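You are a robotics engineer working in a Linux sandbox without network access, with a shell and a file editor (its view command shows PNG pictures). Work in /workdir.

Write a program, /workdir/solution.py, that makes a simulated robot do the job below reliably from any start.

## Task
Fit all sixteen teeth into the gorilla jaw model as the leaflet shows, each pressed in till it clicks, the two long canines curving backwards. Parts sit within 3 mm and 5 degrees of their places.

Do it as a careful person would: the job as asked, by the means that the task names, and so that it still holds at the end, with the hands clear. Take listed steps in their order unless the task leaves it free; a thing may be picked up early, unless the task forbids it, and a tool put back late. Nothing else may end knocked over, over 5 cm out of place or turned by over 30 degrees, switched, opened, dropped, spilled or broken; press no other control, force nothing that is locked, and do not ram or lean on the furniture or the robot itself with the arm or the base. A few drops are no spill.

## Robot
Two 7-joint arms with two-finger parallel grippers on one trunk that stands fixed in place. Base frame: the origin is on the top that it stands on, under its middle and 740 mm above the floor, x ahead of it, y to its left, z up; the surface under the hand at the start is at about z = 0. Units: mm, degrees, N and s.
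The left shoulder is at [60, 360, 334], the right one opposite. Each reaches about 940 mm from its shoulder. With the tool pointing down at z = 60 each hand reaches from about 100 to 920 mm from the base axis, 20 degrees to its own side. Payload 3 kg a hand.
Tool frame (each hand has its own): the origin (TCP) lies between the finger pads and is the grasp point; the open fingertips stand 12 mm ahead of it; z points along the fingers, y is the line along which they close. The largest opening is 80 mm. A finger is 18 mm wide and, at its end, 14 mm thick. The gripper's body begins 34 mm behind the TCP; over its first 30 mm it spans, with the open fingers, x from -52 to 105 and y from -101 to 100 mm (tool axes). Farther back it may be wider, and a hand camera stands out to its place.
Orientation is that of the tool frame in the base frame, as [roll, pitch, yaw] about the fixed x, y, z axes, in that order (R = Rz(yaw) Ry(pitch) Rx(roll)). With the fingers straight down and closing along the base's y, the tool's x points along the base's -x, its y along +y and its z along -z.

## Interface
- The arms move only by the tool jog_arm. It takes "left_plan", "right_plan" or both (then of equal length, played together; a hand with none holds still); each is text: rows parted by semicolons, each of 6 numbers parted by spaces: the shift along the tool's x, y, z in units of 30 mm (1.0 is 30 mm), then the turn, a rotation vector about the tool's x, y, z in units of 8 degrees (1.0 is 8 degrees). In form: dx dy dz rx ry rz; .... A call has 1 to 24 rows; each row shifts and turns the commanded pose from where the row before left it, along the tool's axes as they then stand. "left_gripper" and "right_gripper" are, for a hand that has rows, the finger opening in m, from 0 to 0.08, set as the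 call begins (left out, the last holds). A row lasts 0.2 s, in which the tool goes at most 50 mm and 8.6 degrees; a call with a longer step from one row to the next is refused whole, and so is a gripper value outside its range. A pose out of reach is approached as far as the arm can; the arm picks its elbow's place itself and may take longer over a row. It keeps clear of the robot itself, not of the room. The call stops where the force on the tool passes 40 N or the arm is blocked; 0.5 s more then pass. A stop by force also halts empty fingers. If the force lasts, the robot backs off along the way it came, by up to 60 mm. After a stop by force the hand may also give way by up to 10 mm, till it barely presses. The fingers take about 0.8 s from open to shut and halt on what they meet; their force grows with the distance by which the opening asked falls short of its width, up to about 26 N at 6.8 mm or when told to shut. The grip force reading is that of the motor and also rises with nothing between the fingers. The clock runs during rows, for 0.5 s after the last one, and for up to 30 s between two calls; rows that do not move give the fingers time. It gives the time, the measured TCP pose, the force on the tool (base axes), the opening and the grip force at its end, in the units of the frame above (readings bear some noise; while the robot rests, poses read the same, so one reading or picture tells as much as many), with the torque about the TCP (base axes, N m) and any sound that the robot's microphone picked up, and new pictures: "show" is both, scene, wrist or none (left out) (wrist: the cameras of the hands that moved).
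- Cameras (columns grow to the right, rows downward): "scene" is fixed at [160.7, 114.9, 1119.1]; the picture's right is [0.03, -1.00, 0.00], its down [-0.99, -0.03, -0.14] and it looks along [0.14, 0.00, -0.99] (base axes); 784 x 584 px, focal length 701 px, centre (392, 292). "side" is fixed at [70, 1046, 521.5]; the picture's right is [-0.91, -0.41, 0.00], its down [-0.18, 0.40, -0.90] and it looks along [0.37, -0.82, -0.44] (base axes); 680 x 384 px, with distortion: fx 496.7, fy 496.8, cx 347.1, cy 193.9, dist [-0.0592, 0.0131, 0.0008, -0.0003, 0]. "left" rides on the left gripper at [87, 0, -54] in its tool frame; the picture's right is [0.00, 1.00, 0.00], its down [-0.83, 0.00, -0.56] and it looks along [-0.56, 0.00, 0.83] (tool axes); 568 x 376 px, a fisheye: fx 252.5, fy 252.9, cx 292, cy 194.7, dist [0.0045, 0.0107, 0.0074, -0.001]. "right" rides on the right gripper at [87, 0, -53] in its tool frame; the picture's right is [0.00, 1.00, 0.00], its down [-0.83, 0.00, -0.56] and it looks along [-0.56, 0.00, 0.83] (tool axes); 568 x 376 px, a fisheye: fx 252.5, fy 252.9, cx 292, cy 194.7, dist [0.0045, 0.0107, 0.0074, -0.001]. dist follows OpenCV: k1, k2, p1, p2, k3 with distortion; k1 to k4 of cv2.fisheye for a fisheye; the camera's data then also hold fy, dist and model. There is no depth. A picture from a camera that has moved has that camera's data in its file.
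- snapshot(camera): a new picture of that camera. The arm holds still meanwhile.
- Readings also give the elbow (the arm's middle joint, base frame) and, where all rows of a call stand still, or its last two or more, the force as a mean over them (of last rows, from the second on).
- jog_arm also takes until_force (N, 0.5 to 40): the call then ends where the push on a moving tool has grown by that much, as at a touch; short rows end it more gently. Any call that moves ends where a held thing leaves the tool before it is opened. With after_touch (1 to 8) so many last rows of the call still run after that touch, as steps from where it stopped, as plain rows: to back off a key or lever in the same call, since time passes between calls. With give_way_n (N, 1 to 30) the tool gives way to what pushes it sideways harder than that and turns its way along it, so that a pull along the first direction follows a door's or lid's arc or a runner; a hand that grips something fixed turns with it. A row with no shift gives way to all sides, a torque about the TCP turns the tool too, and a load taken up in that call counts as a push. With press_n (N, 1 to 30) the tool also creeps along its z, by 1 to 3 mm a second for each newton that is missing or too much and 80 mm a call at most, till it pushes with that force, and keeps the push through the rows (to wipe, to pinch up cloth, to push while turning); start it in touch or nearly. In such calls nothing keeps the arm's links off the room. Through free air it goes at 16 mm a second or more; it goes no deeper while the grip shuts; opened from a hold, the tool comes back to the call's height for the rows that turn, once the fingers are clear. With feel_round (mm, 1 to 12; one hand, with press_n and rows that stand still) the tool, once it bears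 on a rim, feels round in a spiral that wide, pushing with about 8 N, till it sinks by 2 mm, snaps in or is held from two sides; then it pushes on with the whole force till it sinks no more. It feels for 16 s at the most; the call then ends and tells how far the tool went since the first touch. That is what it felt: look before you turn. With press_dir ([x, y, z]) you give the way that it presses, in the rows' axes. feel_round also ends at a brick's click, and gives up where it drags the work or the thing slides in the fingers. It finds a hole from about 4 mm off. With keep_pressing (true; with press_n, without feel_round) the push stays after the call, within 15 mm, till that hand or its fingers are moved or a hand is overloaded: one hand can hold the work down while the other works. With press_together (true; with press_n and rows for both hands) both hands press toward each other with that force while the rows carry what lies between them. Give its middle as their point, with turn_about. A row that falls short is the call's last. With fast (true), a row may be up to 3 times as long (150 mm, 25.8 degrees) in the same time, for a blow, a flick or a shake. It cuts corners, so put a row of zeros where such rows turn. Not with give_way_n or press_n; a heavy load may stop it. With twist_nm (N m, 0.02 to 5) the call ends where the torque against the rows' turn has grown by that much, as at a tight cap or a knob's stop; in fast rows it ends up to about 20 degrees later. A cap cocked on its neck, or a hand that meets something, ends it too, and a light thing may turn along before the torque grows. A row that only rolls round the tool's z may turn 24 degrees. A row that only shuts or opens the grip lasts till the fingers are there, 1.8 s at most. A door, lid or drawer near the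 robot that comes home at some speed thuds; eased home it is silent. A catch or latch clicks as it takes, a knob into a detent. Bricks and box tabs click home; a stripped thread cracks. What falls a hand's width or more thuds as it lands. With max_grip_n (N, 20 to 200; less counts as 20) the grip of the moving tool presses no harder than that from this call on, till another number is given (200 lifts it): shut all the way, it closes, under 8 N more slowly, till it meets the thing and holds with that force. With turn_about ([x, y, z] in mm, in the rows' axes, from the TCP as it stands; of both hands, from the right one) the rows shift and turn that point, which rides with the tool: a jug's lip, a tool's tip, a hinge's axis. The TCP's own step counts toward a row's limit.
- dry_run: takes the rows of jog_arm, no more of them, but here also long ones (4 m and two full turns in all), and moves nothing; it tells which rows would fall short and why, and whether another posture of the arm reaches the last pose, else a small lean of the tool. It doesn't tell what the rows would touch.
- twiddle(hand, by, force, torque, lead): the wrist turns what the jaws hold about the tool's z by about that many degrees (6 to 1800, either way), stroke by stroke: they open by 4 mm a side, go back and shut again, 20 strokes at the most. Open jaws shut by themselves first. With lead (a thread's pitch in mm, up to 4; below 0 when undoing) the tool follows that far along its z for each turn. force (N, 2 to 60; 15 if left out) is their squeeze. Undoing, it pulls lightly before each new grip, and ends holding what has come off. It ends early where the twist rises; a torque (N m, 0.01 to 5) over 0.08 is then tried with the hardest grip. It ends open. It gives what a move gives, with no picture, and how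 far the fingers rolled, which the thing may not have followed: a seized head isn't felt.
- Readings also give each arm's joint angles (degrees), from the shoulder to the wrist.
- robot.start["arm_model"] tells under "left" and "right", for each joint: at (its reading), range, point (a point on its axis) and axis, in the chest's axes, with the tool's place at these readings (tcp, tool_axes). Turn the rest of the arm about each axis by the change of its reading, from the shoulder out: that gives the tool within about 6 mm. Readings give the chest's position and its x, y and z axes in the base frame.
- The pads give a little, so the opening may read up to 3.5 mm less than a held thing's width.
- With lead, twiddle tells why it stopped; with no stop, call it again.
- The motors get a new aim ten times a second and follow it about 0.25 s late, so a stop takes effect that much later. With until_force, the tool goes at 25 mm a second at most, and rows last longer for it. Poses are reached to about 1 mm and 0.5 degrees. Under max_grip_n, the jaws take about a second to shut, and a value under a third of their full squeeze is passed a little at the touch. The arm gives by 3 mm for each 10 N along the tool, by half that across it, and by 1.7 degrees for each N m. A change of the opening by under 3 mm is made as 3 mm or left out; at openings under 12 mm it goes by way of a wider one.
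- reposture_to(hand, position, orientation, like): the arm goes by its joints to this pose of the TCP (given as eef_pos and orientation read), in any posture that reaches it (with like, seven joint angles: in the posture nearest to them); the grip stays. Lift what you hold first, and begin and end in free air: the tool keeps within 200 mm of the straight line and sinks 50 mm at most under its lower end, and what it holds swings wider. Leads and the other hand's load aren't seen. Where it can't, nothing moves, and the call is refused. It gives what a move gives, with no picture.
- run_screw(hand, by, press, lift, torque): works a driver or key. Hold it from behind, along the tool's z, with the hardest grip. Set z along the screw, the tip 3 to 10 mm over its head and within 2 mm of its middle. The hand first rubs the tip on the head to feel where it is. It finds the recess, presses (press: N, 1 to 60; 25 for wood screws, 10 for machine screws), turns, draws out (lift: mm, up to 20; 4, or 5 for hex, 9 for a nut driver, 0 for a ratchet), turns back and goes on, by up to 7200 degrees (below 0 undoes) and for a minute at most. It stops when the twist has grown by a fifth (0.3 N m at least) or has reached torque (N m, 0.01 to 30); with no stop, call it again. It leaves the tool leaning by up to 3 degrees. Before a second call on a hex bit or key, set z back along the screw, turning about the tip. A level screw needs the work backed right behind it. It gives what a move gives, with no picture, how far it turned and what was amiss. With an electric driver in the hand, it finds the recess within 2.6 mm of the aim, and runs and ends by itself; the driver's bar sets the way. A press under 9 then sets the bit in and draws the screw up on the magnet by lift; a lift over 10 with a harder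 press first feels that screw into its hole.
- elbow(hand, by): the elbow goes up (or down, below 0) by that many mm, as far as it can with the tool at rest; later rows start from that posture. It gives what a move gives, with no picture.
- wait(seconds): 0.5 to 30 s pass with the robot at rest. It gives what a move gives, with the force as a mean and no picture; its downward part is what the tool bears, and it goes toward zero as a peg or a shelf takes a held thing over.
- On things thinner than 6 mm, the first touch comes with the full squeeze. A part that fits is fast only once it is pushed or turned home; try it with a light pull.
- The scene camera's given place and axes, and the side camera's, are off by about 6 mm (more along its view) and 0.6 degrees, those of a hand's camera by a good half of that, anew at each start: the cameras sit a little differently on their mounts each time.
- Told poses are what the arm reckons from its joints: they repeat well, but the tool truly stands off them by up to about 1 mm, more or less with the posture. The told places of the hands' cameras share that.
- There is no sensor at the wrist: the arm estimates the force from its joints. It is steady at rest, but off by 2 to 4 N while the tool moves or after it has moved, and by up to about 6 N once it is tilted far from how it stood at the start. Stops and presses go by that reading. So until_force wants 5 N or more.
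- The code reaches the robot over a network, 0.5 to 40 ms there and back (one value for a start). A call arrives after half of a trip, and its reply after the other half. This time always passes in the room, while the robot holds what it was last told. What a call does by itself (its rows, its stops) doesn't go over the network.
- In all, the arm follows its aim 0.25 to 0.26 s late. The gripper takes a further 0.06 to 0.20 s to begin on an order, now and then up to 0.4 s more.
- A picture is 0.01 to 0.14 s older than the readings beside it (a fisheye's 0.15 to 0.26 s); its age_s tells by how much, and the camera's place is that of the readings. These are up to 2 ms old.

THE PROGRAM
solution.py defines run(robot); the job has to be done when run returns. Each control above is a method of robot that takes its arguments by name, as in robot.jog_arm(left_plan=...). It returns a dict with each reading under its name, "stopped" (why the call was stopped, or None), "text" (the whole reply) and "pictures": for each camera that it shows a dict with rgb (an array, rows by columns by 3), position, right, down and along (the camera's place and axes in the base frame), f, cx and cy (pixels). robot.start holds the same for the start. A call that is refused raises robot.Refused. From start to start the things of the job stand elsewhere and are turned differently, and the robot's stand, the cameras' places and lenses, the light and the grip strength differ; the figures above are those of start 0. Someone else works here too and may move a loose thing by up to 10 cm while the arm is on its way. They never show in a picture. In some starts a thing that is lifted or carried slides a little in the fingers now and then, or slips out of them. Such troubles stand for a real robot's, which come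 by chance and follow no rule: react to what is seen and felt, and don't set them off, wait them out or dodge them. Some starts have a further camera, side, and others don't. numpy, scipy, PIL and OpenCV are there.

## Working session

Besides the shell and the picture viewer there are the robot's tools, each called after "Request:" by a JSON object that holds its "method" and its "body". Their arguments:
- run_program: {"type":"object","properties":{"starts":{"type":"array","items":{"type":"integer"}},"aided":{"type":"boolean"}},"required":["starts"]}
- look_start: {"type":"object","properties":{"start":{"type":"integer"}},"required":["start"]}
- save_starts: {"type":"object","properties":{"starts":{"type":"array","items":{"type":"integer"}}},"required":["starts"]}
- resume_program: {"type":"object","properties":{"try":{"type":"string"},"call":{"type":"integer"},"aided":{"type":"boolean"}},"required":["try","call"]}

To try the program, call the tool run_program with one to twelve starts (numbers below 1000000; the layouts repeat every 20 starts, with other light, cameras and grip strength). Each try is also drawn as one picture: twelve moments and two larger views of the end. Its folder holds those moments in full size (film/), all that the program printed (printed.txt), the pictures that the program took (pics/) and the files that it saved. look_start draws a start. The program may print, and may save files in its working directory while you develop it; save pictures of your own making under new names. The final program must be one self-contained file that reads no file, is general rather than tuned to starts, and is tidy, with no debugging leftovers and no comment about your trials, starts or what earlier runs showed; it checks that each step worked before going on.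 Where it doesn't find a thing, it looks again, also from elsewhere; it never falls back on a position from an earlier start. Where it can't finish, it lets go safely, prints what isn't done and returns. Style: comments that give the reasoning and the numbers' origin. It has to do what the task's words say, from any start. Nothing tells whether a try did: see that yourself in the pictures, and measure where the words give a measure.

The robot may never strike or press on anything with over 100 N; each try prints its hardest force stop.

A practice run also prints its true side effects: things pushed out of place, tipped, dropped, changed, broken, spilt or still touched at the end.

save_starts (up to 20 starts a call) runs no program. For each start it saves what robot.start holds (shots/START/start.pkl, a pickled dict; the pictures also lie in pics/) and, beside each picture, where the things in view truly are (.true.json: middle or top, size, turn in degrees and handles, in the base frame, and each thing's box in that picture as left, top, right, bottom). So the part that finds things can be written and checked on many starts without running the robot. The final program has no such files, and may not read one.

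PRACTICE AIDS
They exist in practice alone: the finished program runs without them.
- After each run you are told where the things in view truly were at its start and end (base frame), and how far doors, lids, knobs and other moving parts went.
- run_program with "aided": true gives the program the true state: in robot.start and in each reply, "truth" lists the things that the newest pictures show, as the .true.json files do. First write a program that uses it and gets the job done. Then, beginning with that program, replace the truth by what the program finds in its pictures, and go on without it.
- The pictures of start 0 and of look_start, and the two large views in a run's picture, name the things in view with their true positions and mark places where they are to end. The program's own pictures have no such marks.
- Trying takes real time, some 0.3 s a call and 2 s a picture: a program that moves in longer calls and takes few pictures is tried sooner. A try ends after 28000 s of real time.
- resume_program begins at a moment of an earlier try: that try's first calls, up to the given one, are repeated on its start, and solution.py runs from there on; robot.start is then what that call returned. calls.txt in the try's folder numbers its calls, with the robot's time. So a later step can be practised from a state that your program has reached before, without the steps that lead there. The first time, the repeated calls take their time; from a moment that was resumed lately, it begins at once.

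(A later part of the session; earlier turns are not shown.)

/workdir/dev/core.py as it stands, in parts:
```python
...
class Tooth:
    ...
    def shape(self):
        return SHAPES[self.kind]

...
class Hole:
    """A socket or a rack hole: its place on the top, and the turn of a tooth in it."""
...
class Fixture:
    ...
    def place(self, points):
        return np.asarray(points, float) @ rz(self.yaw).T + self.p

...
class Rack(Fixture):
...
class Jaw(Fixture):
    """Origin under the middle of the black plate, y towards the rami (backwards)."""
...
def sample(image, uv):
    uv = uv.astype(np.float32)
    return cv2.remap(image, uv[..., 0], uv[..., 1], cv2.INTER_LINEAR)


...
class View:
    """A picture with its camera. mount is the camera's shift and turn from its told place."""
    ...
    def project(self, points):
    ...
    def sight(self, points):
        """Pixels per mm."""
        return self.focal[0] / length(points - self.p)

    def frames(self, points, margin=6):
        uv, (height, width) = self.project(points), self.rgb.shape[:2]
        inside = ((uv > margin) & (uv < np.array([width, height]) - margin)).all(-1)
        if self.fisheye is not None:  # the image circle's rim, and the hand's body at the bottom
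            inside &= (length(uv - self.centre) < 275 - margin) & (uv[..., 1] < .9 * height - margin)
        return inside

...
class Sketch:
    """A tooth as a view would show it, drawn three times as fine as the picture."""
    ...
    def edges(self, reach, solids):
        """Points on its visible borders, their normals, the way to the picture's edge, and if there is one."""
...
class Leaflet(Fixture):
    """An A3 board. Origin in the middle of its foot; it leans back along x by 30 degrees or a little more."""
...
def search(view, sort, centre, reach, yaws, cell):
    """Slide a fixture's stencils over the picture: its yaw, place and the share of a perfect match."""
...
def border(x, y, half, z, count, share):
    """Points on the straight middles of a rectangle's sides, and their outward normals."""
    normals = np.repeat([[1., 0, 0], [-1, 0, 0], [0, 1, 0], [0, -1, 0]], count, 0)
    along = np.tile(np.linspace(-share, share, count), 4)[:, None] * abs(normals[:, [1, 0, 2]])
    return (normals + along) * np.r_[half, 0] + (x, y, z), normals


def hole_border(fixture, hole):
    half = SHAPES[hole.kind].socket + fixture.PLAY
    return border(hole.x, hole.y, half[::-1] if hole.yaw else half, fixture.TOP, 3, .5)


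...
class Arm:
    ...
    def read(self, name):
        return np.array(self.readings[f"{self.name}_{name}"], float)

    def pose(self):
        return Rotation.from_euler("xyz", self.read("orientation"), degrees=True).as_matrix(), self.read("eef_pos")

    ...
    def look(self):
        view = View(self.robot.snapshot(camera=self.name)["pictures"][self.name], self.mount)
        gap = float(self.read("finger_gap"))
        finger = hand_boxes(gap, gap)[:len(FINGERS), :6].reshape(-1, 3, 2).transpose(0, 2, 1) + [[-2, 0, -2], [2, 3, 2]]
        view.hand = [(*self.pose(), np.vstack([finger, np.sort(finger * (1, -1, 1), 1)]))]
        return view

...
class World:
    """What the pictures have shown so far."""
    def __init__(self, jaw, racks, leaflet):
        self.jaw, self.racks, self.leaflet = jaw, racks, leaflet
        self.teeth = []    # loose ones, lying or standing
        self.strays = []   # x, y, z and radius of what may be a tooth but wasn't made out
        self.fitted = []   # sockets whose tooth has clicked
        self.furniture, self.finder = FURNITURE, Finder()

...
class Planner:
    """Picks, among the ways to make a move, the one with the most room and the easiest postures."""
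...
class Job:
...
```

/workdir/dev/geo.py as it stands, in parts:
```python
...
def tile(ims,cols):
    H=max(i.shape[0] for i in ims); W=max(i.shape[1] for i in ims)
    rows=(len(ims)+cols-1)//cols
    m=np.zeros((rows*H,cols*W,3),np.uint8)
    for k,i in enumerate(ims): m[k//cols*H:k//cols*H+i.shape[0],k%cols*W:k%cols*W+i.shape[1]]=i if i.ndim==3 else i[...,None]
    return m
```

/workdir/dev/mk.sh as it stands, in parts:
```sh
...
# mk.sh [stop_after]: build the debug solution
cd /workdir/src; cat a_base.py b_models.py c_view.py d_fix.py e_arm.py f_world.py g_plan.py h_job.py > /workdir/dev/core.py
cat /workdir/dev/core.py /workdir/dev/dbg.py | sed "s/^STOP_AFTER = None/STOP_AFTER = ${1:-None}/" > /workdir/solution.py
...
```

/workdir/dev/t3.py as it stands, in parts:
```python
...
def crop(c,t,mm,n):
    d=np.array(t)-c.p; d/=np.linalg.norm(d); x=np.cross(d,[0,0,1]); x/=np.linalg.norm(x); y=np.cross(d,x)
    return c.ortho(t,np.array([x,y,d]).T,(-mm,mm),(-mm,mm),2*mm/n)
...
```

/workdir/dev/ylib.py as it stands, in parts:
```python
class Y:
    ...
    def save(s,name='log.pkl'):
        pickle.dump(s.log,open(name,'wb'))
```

Request:
{"method": "run_program", "body": {"starts": [0], "aided": true}}

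```text
start 0: the program ran to its end; ended at 250 s after 160 calls; force stops 0; side effects: none; picture: runs/008_start0/film.png
truly, at the start (base frame, mm): gorilla jaw model middle [263.0, 138.0, 47.0], turned 99.0 degrees; molar tooth middle [323.0, 343.0, 11.0], turned 59.0 degrees; incisor tooth middle [472.0, 367.0, 7.0], turned 156.0 degrees; canine tooth middle [468.0, 590.0, 11.0], turned 41.0 degrees; premolar tooth middle [476.0, 393.0, 10.0], turned 3.0 degrees; molar tooth middle [302.0, 430.0, 12.0], turned 6.0 degrees; incisor tooth middle [530.0, 376.0, 9.0], turned 90.0 degrees; molar tooth middle [339.0, 498.0, 12.0], turned -173.0 degrees; premolar tooth middle [511.0, 264.0, 10.0], turned 136.0 degrees; molar tooth middle [335.0, -188.0, 11.0], turned -134.0 degrees; premolar tooth middle [277.0, -150.0, 10.0], turned 123.0 degrees; incisor tooth middle [319.0, -27.0, 7.0], turned 150.0 degrees; molar tooth middle [524.0, -125.0, 11.0], turned -16.0 degrees; premolar tooth middle [515.0, -202.0, 10.0], turned -57.0 degrees; canine tooth middle [455.0, 91.0, 11.0], turned 175.0 degrees; molar tooth middle [533.0, 44.0, 11.0], turned 162.0 degrees
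truly, at the end (base frame, mm): gorilla jaw model middle [262.0, 139.0, 47.0], turned 99.0 degrees; molar tooth middle [323.0, 343.0, 11.0], turned 59.0 degrees; incisor tooth middle [472.0, 367.0, 7.0], turned 156.0 degrees; canine tooth middle [468.0, 590.0, 11.0], turned 41.0 degrees; premolar tooth middle [476.0, 393.0, 10.0], turned 3.0 degrees; molar tooth middle [302.0, 430.0, 12.0], turned 6.0 degrees; incisor tooth middle [530.0, 376.0, 9.0], turned 90.0 degrees; molar tooth middle [248.0, 86.0, 52.0], turned -81.0 degrees; premolar tooth middle [511.0, 264.0, 10.0], turned 136.0 degrees; molar tooth middle [335.0, -188.0, 11.0], turned -134.0 degrees; premolar tooth middle [277.0, -150.0, 10.0], turned 123.0 degrees; incisor tooth middle [319.0, -27.0, 7.0], turned 150.0 degrees; molar tooth middle [436.0, -143.0, 28.0], turned 8.0 degrees; premolar tooth middle [515.0, -202.0, 10.0], turned -57.0 degrees; canine tooth middle [455.0, 91.0, 11.0], turned 175.0 degrees; molar tooth middle [218.0, 81.0, 52.0], turned -81.0 degrees
Beginning anew: from close by, there is no room to take the molar.
Beginning anew: from close by, there is no room to take the molar.
Beginning anew: from close by, there is no room to take the molar.
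calls 160 pics 30 fitted 2 cpu 29
```

```bash
cd /workdir; cut -c1-220 runs/008_start0/log.txt | grep -v '\] pic'
```

```text
survey: jaw [262.3 138.4   0.3] 98.99152769974279 mounts [array([ 0.5, -0.2,  4.1,  0.1, -0.1,  0.2]), array([0.5, 0.9, 1.5, 0.1, 0.2, 0.4])] holes ['iMpCimpm', 'PMMICPIM'] strays 0
    premolar mid=[514.2 269.5  10.5] tilt=78 head=46 floor=0.0 trust=0.87 fail=0
    molar mid=[301.9 424.8  14.7] tilt=68 head=-84 floor=0.0 trust=0.94 fail=0
    canine mid=[462.7 589.4  12.1] tilt=97 head=14 floor=0.0 trust=0.93 fail=0
    molar mid=[337.9 505.   14.7] tilt=70 head=96 floor=0.0 trust=0.79 fail=0
    incisor mid=[533.  377.4   8.5] tilt=95 head=-0 floor=0.0 trust=0.77 fail=0
    incisor mid=[467.5 368.3   7.7] tilt=86 head=178 floor=0.0 trust=0.48 fail=0
    premolar mid=[475.1 388.7  10.5] tilt=79 head=-86 floor=0.0 trust=0.89 fail=0
    molar mid=[319.8 337.8  13.4] tilt=66 head=-117 floor=0.0 trust=0.69 fail=0
    canine mid=[457.9  87.7  12.1] tilt=97 head=147 floor=0.0 trust=0.92 fail=0
    molar mid=[538.4  41.6  13.6] tilt=65 head=-19 floor=0.0 trust=0.86 fail=0
    incisor mid=[525.5 -17.1   7.6] tilt=86 head=-73 floor=0.0 trust=0.91 fail=0
    incisor mid=[320.7 -30.1   7.6] tilt=86 head=-52 floor=0.0 trust=0.92 fail=0
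    molar mid=[ 338.4 -184.8   13.6] tilt=64 head=45 floor=0.0 trust=0.95 fail=0
    premolar mid=[ 281.2 -147.4   10.6] tilt=78 head=33 floor=0.0 trust=0.73 fail=0
    molar mid=[ 517.8 -123.5   13.5] tilt=66 head=163 floor=0.0 trust=0.81 fail=0
    premolar mid=[ 510.1 -204.9   10.5] tilt=79 head=-146 floor=0.0 trust=0.91 fail=0
== stand_up molar mid=[337.9 505.   14.7] tilt=70 head=96 floor=0.0 trust=0.79 fail=0 t=83 cpu=10
  took molar mid=[338.5 502.6  14.9] tilt=70 head=96 floor=0.0 trust=1.59 fail=1 left p=[338.2 505.6  16.9] lean=45 slack=5.5 w=26.0 cost=8.1 drop=0.0 gap 24.8  | err=[ 0.2 -1.1  0.7] true m tilt=70
  in hand: shift [-1.4  1.2 -0.9] turn [ 0.3 -0.7  0.2] support 0.94  | err=[ 1.2 -0.2 -0.7] true m tilt=0
  refresh Rack True [ 1.2  0.4 -0.8] 0.18
  bring left p=[ 389.  -195.7   43.9] lean=24 slack=4.0 w=26.0 cost=7.1 drop=8.2 hole=(-75,26)
   [77] jog_arm left p=[ 388.7 -195.6   43.7] F=[ 1.   0.2 -0.4] gap=24.8 heard=None stop=None
   [78] jog_arm left p=[ 388.7 -195.5   43.6] F=[ 1.   0.3 -0.3] gap=33.8 heard=None stop=None
== fit molar mid=[ 390.4 -197.3   33.5] tilt=0 head=0 floor=0.0 trust=0.50 fail=0 t=117 cpu=12
  refresh Rack True [-0.1  1.3  0.3] 0.02
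!! SETBACK fit from close by, there is no room to take the molar
== stand_up molar mid=[538.4  41.6  13.6] tilt=65 head=-19 floor=0.0 trust=0.86 fail=0 t=122 cpu=14
  took molar mid=[538.   43.6  13.5] tilt=65 head=-19 floor=0.0 trust=1.60 fail=1 left p=[540.8  42.6  16.4] lean=25 slack=5.5 w=29.0 cost=8.3 drop=0.0 gap 27.9  | err=[-0.3  1.4 -0.1] true m tilt=66
  in hand: shift [-0.2  0.5  1.1] turn [ 0.2  2.3 -0.6] support 0.74  | err=[-0.1 -0.1 -0.1] true m tilt=1
  refresh Rack True [-1.5 -0.8  0.2] -0.14
  bring left p=[377.8 -46.6  44.9] lean=43 slack=4.0 w=29.0 cost=8.1 drop=6.3 hole=(75,26)
   [95] jog_arm left p=[377.8 -47.   44.9] F=[0.3 0.5 0.5] gap=27.9 heard=None stop=None
   [96] jog_arm left p=[377.7 -46.9  44.8] F=[0.3 0.5 0.6] gap=36.9 heard=None stop=None
== fit molar mid=[375.3 -47.4  34.1] tilt=0 head=0 floor=0.0 trust=0.50 fail=0 t=147 cpu=15
  refresh Rack True [ 1.1  1.5 -0. ] -0.02
  took molar mid=[376.8 -46.1  34.1] tilt=1 head=-67 floor=0.0 trust=1.68 fail=1 left p=[376.2 -40.2  41.6] lean=1 slack=5.5 w=26.0 cost=5.3 drop=0.0 gap 24.8  | err=[ 0.7  2.  -0.1] true m tilt=0
  in hand: shift [0.7 0.3 0.8] turn [-0.5 -0.4  0.6] support 0.69  | err=[ 1.2  0.4 -0.5] true m tilt=1
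  refresh Jaw True [ 1.1  0.7 -0.3] -0.00
  bring left p=[224.9  82.7  66.4] lean=1 slack=3.5 w=26.0 cost=2.9 drop=0.0 hole=(-50,52)
   [109] jog_arm left p=[224.9  82.5  70. ] F=[0.6 1.1 0.4] gap=24.8 heard=None stop=None
   [110] jog_arm left p=[224.9  82.3  68.2] F=[-0.2  0.5  0.2] gap=24.8 heard=None stop=None
   [111] jog_arm left p=[225.1  82.2  67. ] F=[-2.4  5.9 12.4] gap=24.8 heard=snap stop=None
   [112] jog_arm left p=[224.8  82.6  66.2] F=[ 0.7  3.1 -1.1] gap=24.8 heard=None stop=None
   [113] jog_arm left p=[224.7  81.8  67. ] F=[-0.5  0.3  0.1] gap=32.5 heard=None stop=None
== stand_up molar mid=[ 518.5 -121.6   13.1] tilt=64 head=161 floor=0.0 trust=1.02 fail=0 t=173 cpu=17
  took molar mid=[ 519.9 -122.4   13.5] tilt=65 head=163 floor=0.0 trust=1.56 fail=1 left p=[ 517.1 -121.6   16.4] lean=25 slack=5.5 w=29.0 cost=7.0 drop=0.0 gap 27.9  | err=[ 1.3  1.  -0.1] true m tilt=66
  in hand: shift [-0.9  0.4  1.2] turn [ 0.4  3.2 -0. ] support 0.76  | err=[ 0.5  0.6 -0.4] true m tilt=1
  refresh Rack True [-1.3 -1.3  0.2] -0.02
  bring left p=[ 439.  -141.5   44.9] lean=43 slack=4.0 w=29.0 cost=6.7 drop=6.5 hole=(-25,-26)
   [130] jog_arm left p=[ 439.6 -141.9   46.1] F=[2.8 1.2 0.9] gap=27.9 heard=None stop=None
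   [131] jog_arm left p=[ 438.5 -141.9   44.9] F=[1.1 1.4 0. ] gap=36.9 heard=None stop=None
== fit molar mid=[ 435.9 -142.3   34.2] tilt=0 head=0 floor=0.0 trust=0.50 fail=0 t=199 cpu=18
  refresh Rack True [ 1.8  0.6 -0.6] 0.04
!! SETBACK fit from close by, there is no room to take the molar
== shift molar mid=[ 340.3 -182.9   13. ] tilt=67 head=46 floor=0.0 trust=1.27 fail=0 t=205 cpu=26
!! SETBACK shift from close by, there is no room to take the molar
== fit molar mid=[ 390.1 -195.5   33.4] tilt=0 head=152 floor=0.0 trust=1.40 fail=0 t=219 cpu=28
  refresh Rack True [-0.4  0.7  0.1] 0.10
  took molar mid=[ 390.1 -195.3   33.6] tilt=1 head=-71 floor=0.0 trust=1.72 fail=1 left p=[ 390.1 -195.4   41.1] lean=1 slack=5.5 w=26.0 cost=3.8 drop=0.0 gap 24.8  | err=[ 1.1  1.8 -0.6] true m tilt=0
  in hand: shift [1.  0.6 0.5] turn [-0.1  0.6  0.6] support 0.81  | err=[ 1.8  0.  -0. ] true m tilt=1
  refresh Jaw True [-0.6  0.  -0.1] -0.25
  bring left p=[248.1  86.9  65.9] lean=1 slack=3.5 w=26.0 cost=2.7 drop=0.0 hole=(-50,22)
   [153] jog_arm left p=[248.8  86.8  69.4] F=[ 3.2 -0.3  0.3] gap=24.8 heard=None stop=None
   [154] jog_arm left p=[248.6  86.7  67.6] F=[4.  0.9 0.4] gap=24.8 heard=None stop=None
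   [155] jog_arm left p=[248.6  86.6  67.2] F=[3.1 1.7 5.3] gap=24.8 heard=None stop=None
   [156] jog_arm left p=[248.6  86.3  67.1] F=[ 2.1  2.3 11.1] gap=24.8 heard=None stop=None
   [157] jog_arm left p=[248.7  86.3  67. ] F=[ 0.3  1.7 17. ] gap=24.8 heard=None stop=None
   [158] jog_arm left p=[248.8  86.3  65.8] F=[-0.6  4.2 21. ] gap=24.8 heard=snap stop=None
   [159] jog_arm left p=[248.8  86.3  65.8] F=[-0.1  0.9  3.7] gap=24.8 heard=None stop=None
   [160] jog_arm left p=[248.8  86.3  65.8] F=[ 0.1  0.5 -0.3] gap=32.5 heard=None stop=None
```

```bash
cd /workdir; cat > dev/rp.py <<'E'
import pickle,sys,time
exec(open('/workdir/dev/core.py').read())
sys.path.insert(0,'/workdir/dev'); import geo
np.set_printoptions(precision=1,suppress=True,linewidth=200)
def load(run): return pickle.load(open(f'/workdir/runs/{run}/log.pkl','rb'))
def mkworld(d):
    H=lambda hs:[Hole(*h) for h in hs]
    w=World(Jaw(d['jaw'][0],d['jaw'][1],Jaw.SOCKETS),[Rack(r[0],r[1],H(r[2])) for r in d['racks']],Leaflet(*d['leaflet'][:2],[]))
    w.fitted=[Jaw.SOCKETS[i] for i in d['fitted']]; w.teeth=[Tooth(*t) for t in d['teeth']]; w.strays=list(d['strays']); w.furniture=d['furniture']
    return w
def restore(L,i,world=None):
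    d=L['pics'][i]
    class Rb:
        start=L['start']; Refused=RuntimeError
        def snapshot(s,camera): return dict(pictures={camera:d['pic']})
    job=Job(Rb()); rd=job.arms[0].readings; rd.update(d['read'])
    for a in job.arms: a.aim=a.pose(); a.mount=d['mount'][a.name]
    job.world=mkworld(world or d['world']) if d['world'] else None; job.planner=Planner(job.world,job.arms)
    arm=job.arms[d['cam']=='right']
    return job,arm,(arm.look() if d['cam']!='scene' else View(d['pic']))
def overlay(v,teeth,strays=(),sc=1.5,fixtures=()):
    im=np.clip(cv2.resize(v.rgb,None,fx=sc,fy=sc,interpolation=cv2.INTER_CUBIC),0,255)
    def dots(P,c):
        for u in (v.project(P)+.5)*sc-.5:
            if abs(u).max()<5000: cv2.circle(im,(int(round(u[0])),int(round(u[1]))),0,c,-1)
    for t in teeth:
        if not v.frames(t.p,-20) or v.sight(t.p)<.5: continue
        dots(Sketch(v,t).edges(2,[])[0],(255,0,255))
        u=v.project(t.middle)*sc; cv2.putText(im,t.kind[0],(int(u[0]),int(u[1])),0,.5,(0,0,0),1)
    for f in fixtures:
        for h in f.holes: dots(f.place(hole_border(f,h)[0]),(255,255,0))
        dots(f.place(border(0,0,f.HALF,f.BLOCKS[0,1,2],30,1)[0]),(255,255,0))
    for s in strays:
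        u=v.project(s[:3])*sc; cv2.circle(im,(int(u[0]),int(u[1])),int(s[3]*v.sight(s[:3])*sc),(255,0,0),1)
    return im
def centre(t): V=t.shape.vertices; return t.p+t.R@((V.max(0)+V.min(0))/2)
def after(L,i): return L['pics'][i+1]['world'] if i+1<len(L['pics']) else L['world']
def show(run,idx,out='/workdir/v/o.png',cols=2,sc=1.25,crop=None):
    L=load(run); ims=[]
    for i in idx:
        job,arm,v=restore(L,i,after(L,i)); w=job.world
        im=overlay(v,w.teeth,w.strays,sc,w.fixtures)
        if crop: im=im[int(crop[1]*sc):int(crop[3]*sc),int(crop[0]*sc):int(crop[2]*sc)].copy()
        cv2.putText(im,str(i),(5,15),0,.5,(255,255,0),1); ims.append(im)
    geo.save(out,geo.tile(ims,cols))
if __name__=='__main__':
    show(sys.argv[1],[int(a) for a in sys.argv[2].split(',')],cols=int(sys.argv[3]) if len(sys.argv)>3 else 2,sc=float(sys.argv[4]) if len(sys.argv)>4 else 1.25,crop=[int(a) for a in sys.argv[5].split(',')] if len(sys.argv)>5 else None)
E
grep -n -B1 SETBACK runs/008_start0/log.txt | head -20; python dev/rp.py 008_start0 17,18,27,29
```

```text
46-  refresh Rack True [-0.1  1.3  0.3] 0.02
47:!! SETBACK fit from close by, there is no room to take the molar
--
81-  refresh Rack True [ 1.8  0.6 -0.6] 0.04
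82:!! SETBACK fit from close by, there is no room to take the molar
--
84-   [139] pic 27 left
85:!! SETBACK shift from close by, there is no room to take the molar
```

View /workdir/v/o.png

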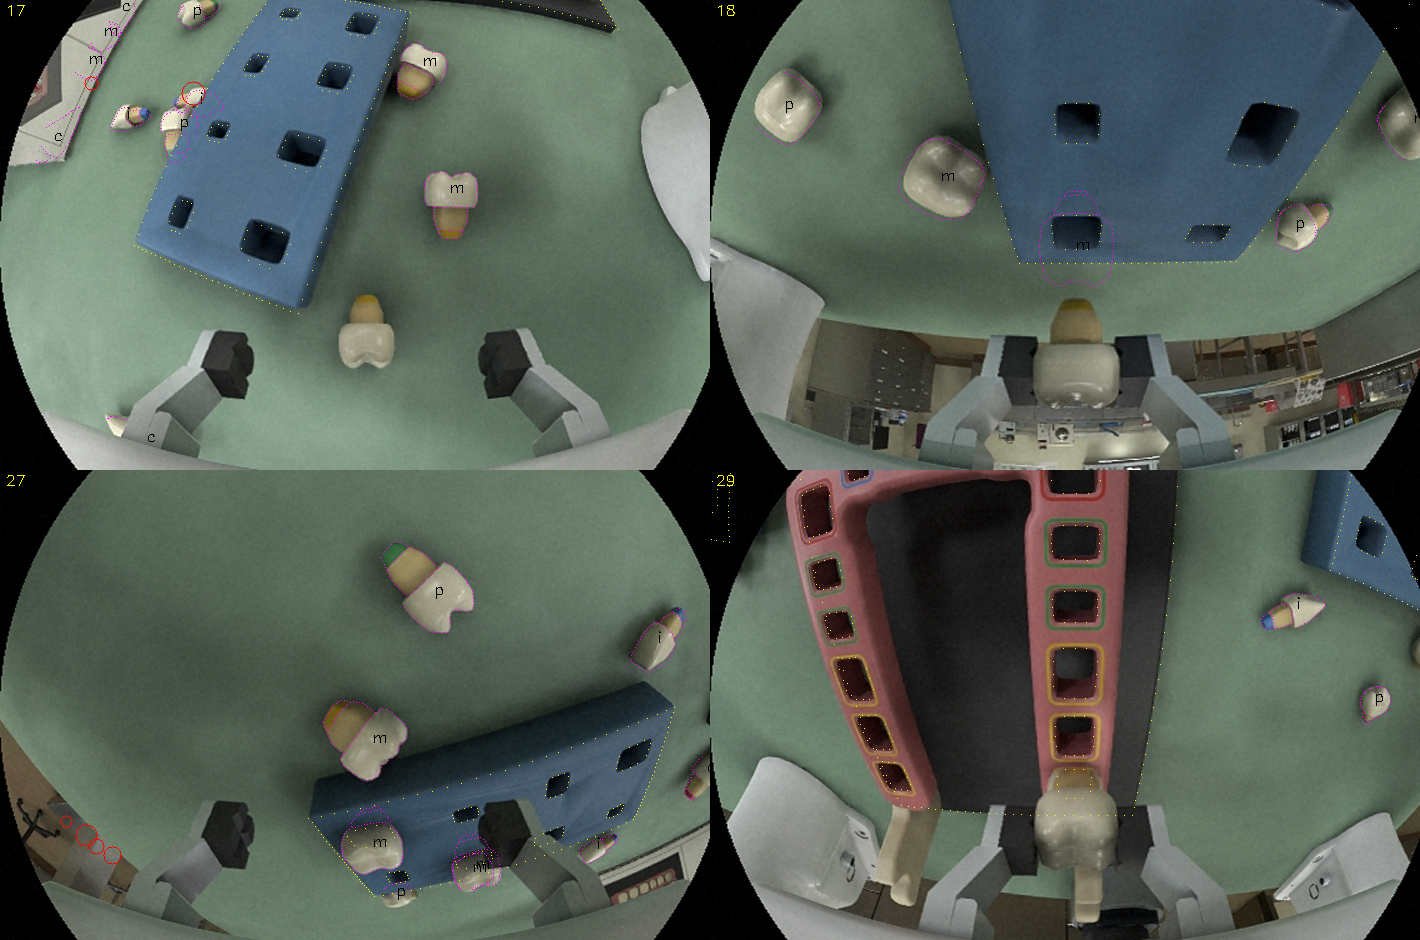

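```bash
cd /workdir; cat > /tmp/t.py <<'E'
exec(open('/workdir/dev/rp.py').read().split("if __name__")[0])
L=load('008_start0'); ims=[]
print(L['world']['leaflet'][:2])
for i in (0,1,5,12):
    d=L['pics'][i]
    job,arm,v=restore(L,max(i,1),L['world']); w=job.world
    arm.mount=L['pics'][-1]['mount'][arm.name]; v=arm.look() if i else View(d['pic'])
    im=v.rgb.copy()
    P=w.leaflet.place(Leaflet.FACE)
    for u in v.project(P[:90]): cv2.circle(im,(int(u[0]),int(u[1])),1,(255,0,0),-1)
    ims.append(im[:376,100:668] if i==0 else im)
geo.save('/workdir/v/o.png',geo.tile(ims,2))
E
python /tmp/t.py
```

```text
(0, array([611.6, 202.3,   0. ]))
```

View /workdir/v/o.png

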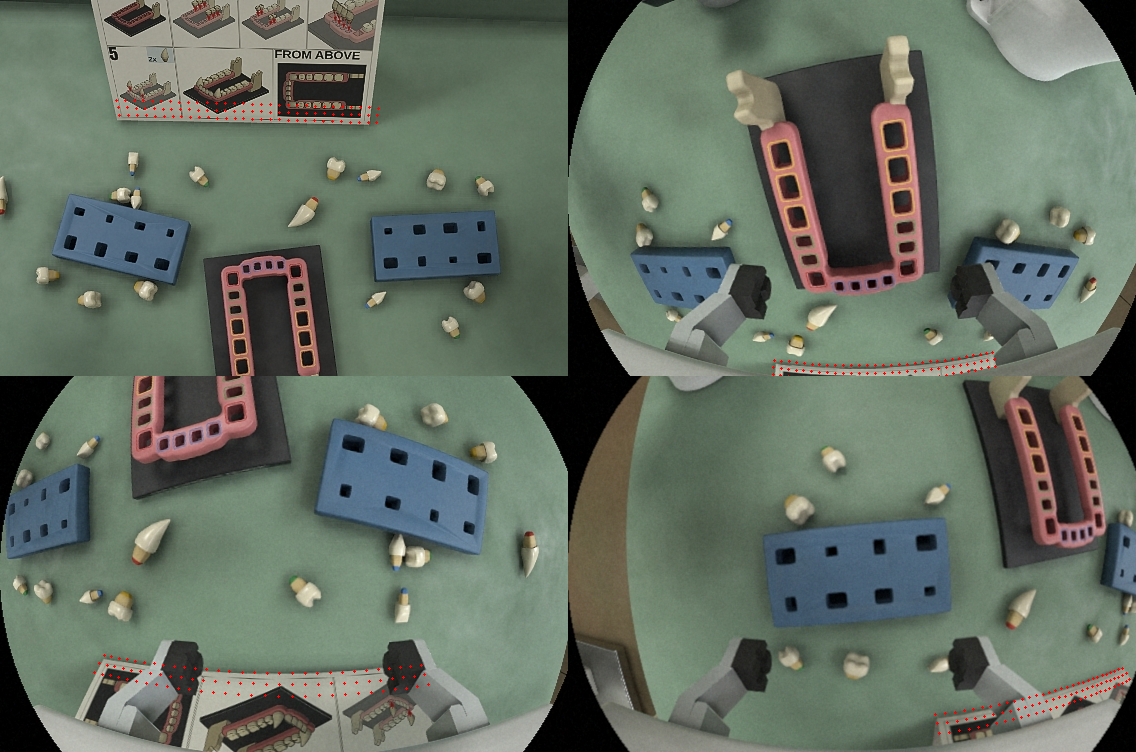

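```bash
cd /workdir; cat > /tmp/t.py <<'E'
exec(open('/workdir/dev/rp.py').read().split("if __name__")[0])
for s in range(20):
    st=pickle.load(open(f'shots/{s}/start.pkl','rb')); v=View(st['pictures']['scene'])
    j=search(v,Jaw,(400,0),(280,450),range(0,360,6),5)
    xs,ys=np.arange(-200,1000,10.),np.arange(-1000,1001,10.)
    P=np.dstack([*np.meshgrid(xs,ys,indexing='ij'),np.zeros((len(xs),len(ys)))])
    fr=v.frames(P); m=(sample(v.shows['mat'],v.project(P))>.8)&fr
    r=m[30:85].sum(0)>=4; f=fr[30:85].sum(0)>=20; c=m.sum(1)>=15
    print(s,'jaw',j[1][:2],'mat y',ys[r].min(),ys[r].max(),'framed',ys[f].min(),ys[f].max(),'x',xs[c].min(),xs[c].max())
E
python /tmp/t.py
```

```text
0 jaw [260 150] mat y -460.0 690.0 framed -500.0 750.0 x -50.0 820.0
1 jaw [300 -55] mat y -610.0 510.0 framed -650.0 540.0 x -40.0 860.0
2 jaw [420 -25] mat y -540.0 570.0 framed -530.0 570.0 x 40.0 860.0
3 jaw [380 155] mat y -470.0 700.0 framed -500.0 650.0 x -40.0 840.0
4 jaw [375  75] mat y -500.0 670.0 framed -500.0 680.0 x -30.0 790.0
5 jaw [420 125] mat y -470.0 770.0 framed -590.0 800.0 x -50.0 600.0
6 jaw [430 100] mat y -420.0 670.0 framed -610.0 960.0 x -40.0 870.0
7 jaw [295  10] mat y -580.0 660.0 framed -650.0 700.0 x -110.0 800.0
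8 jaw [370 140] mat y -410.0 700.0 framed -380.0 760.0 x 10.0 720.0
9 jaw [425  35] mat y -570.0 660.0 framed -630.0 640.0 x 10.0 880.0
10 jaw [305  80] mat y -550.0 670.0 framed -530.0 730.0 x -50.0 630.0
11 jaw [445  55] mat y -540.0 620.0 framed -570.0 640.0 x -40.0 870.0
12 jaw [245  70] mat y -530.0 610.0 framed -520.0 610.0 x -80.0 680.0
13 jaw [405 -15] mat y -640.0 510.0 framed -690.0 500.0 x -80.0 700.0
14 jaw [370 -50] mat y -670.0 560.0 framed -740.0 670.0 x -100.0 820.0
15 jaw [340  95] mat y -480.0 720.0 framed -470.0 820.0 x -40.0 800.0
16 jaw [345 -25] mat y -520.0 590.0 framed -480.0 680.0 x -60.0 590.0
17 jaw [415   0] mat y -600.0 630.0 framed -580.0 670.0 x -40.0 870.0
18 jaw [370  40] mat y -540.0 660.0 framed -510.0 740.0 x -20.0 810.0
19 jaw [290 -20] mat y -570.0 580.0 framed -560.0 590.0 x -50.0 810.0
```

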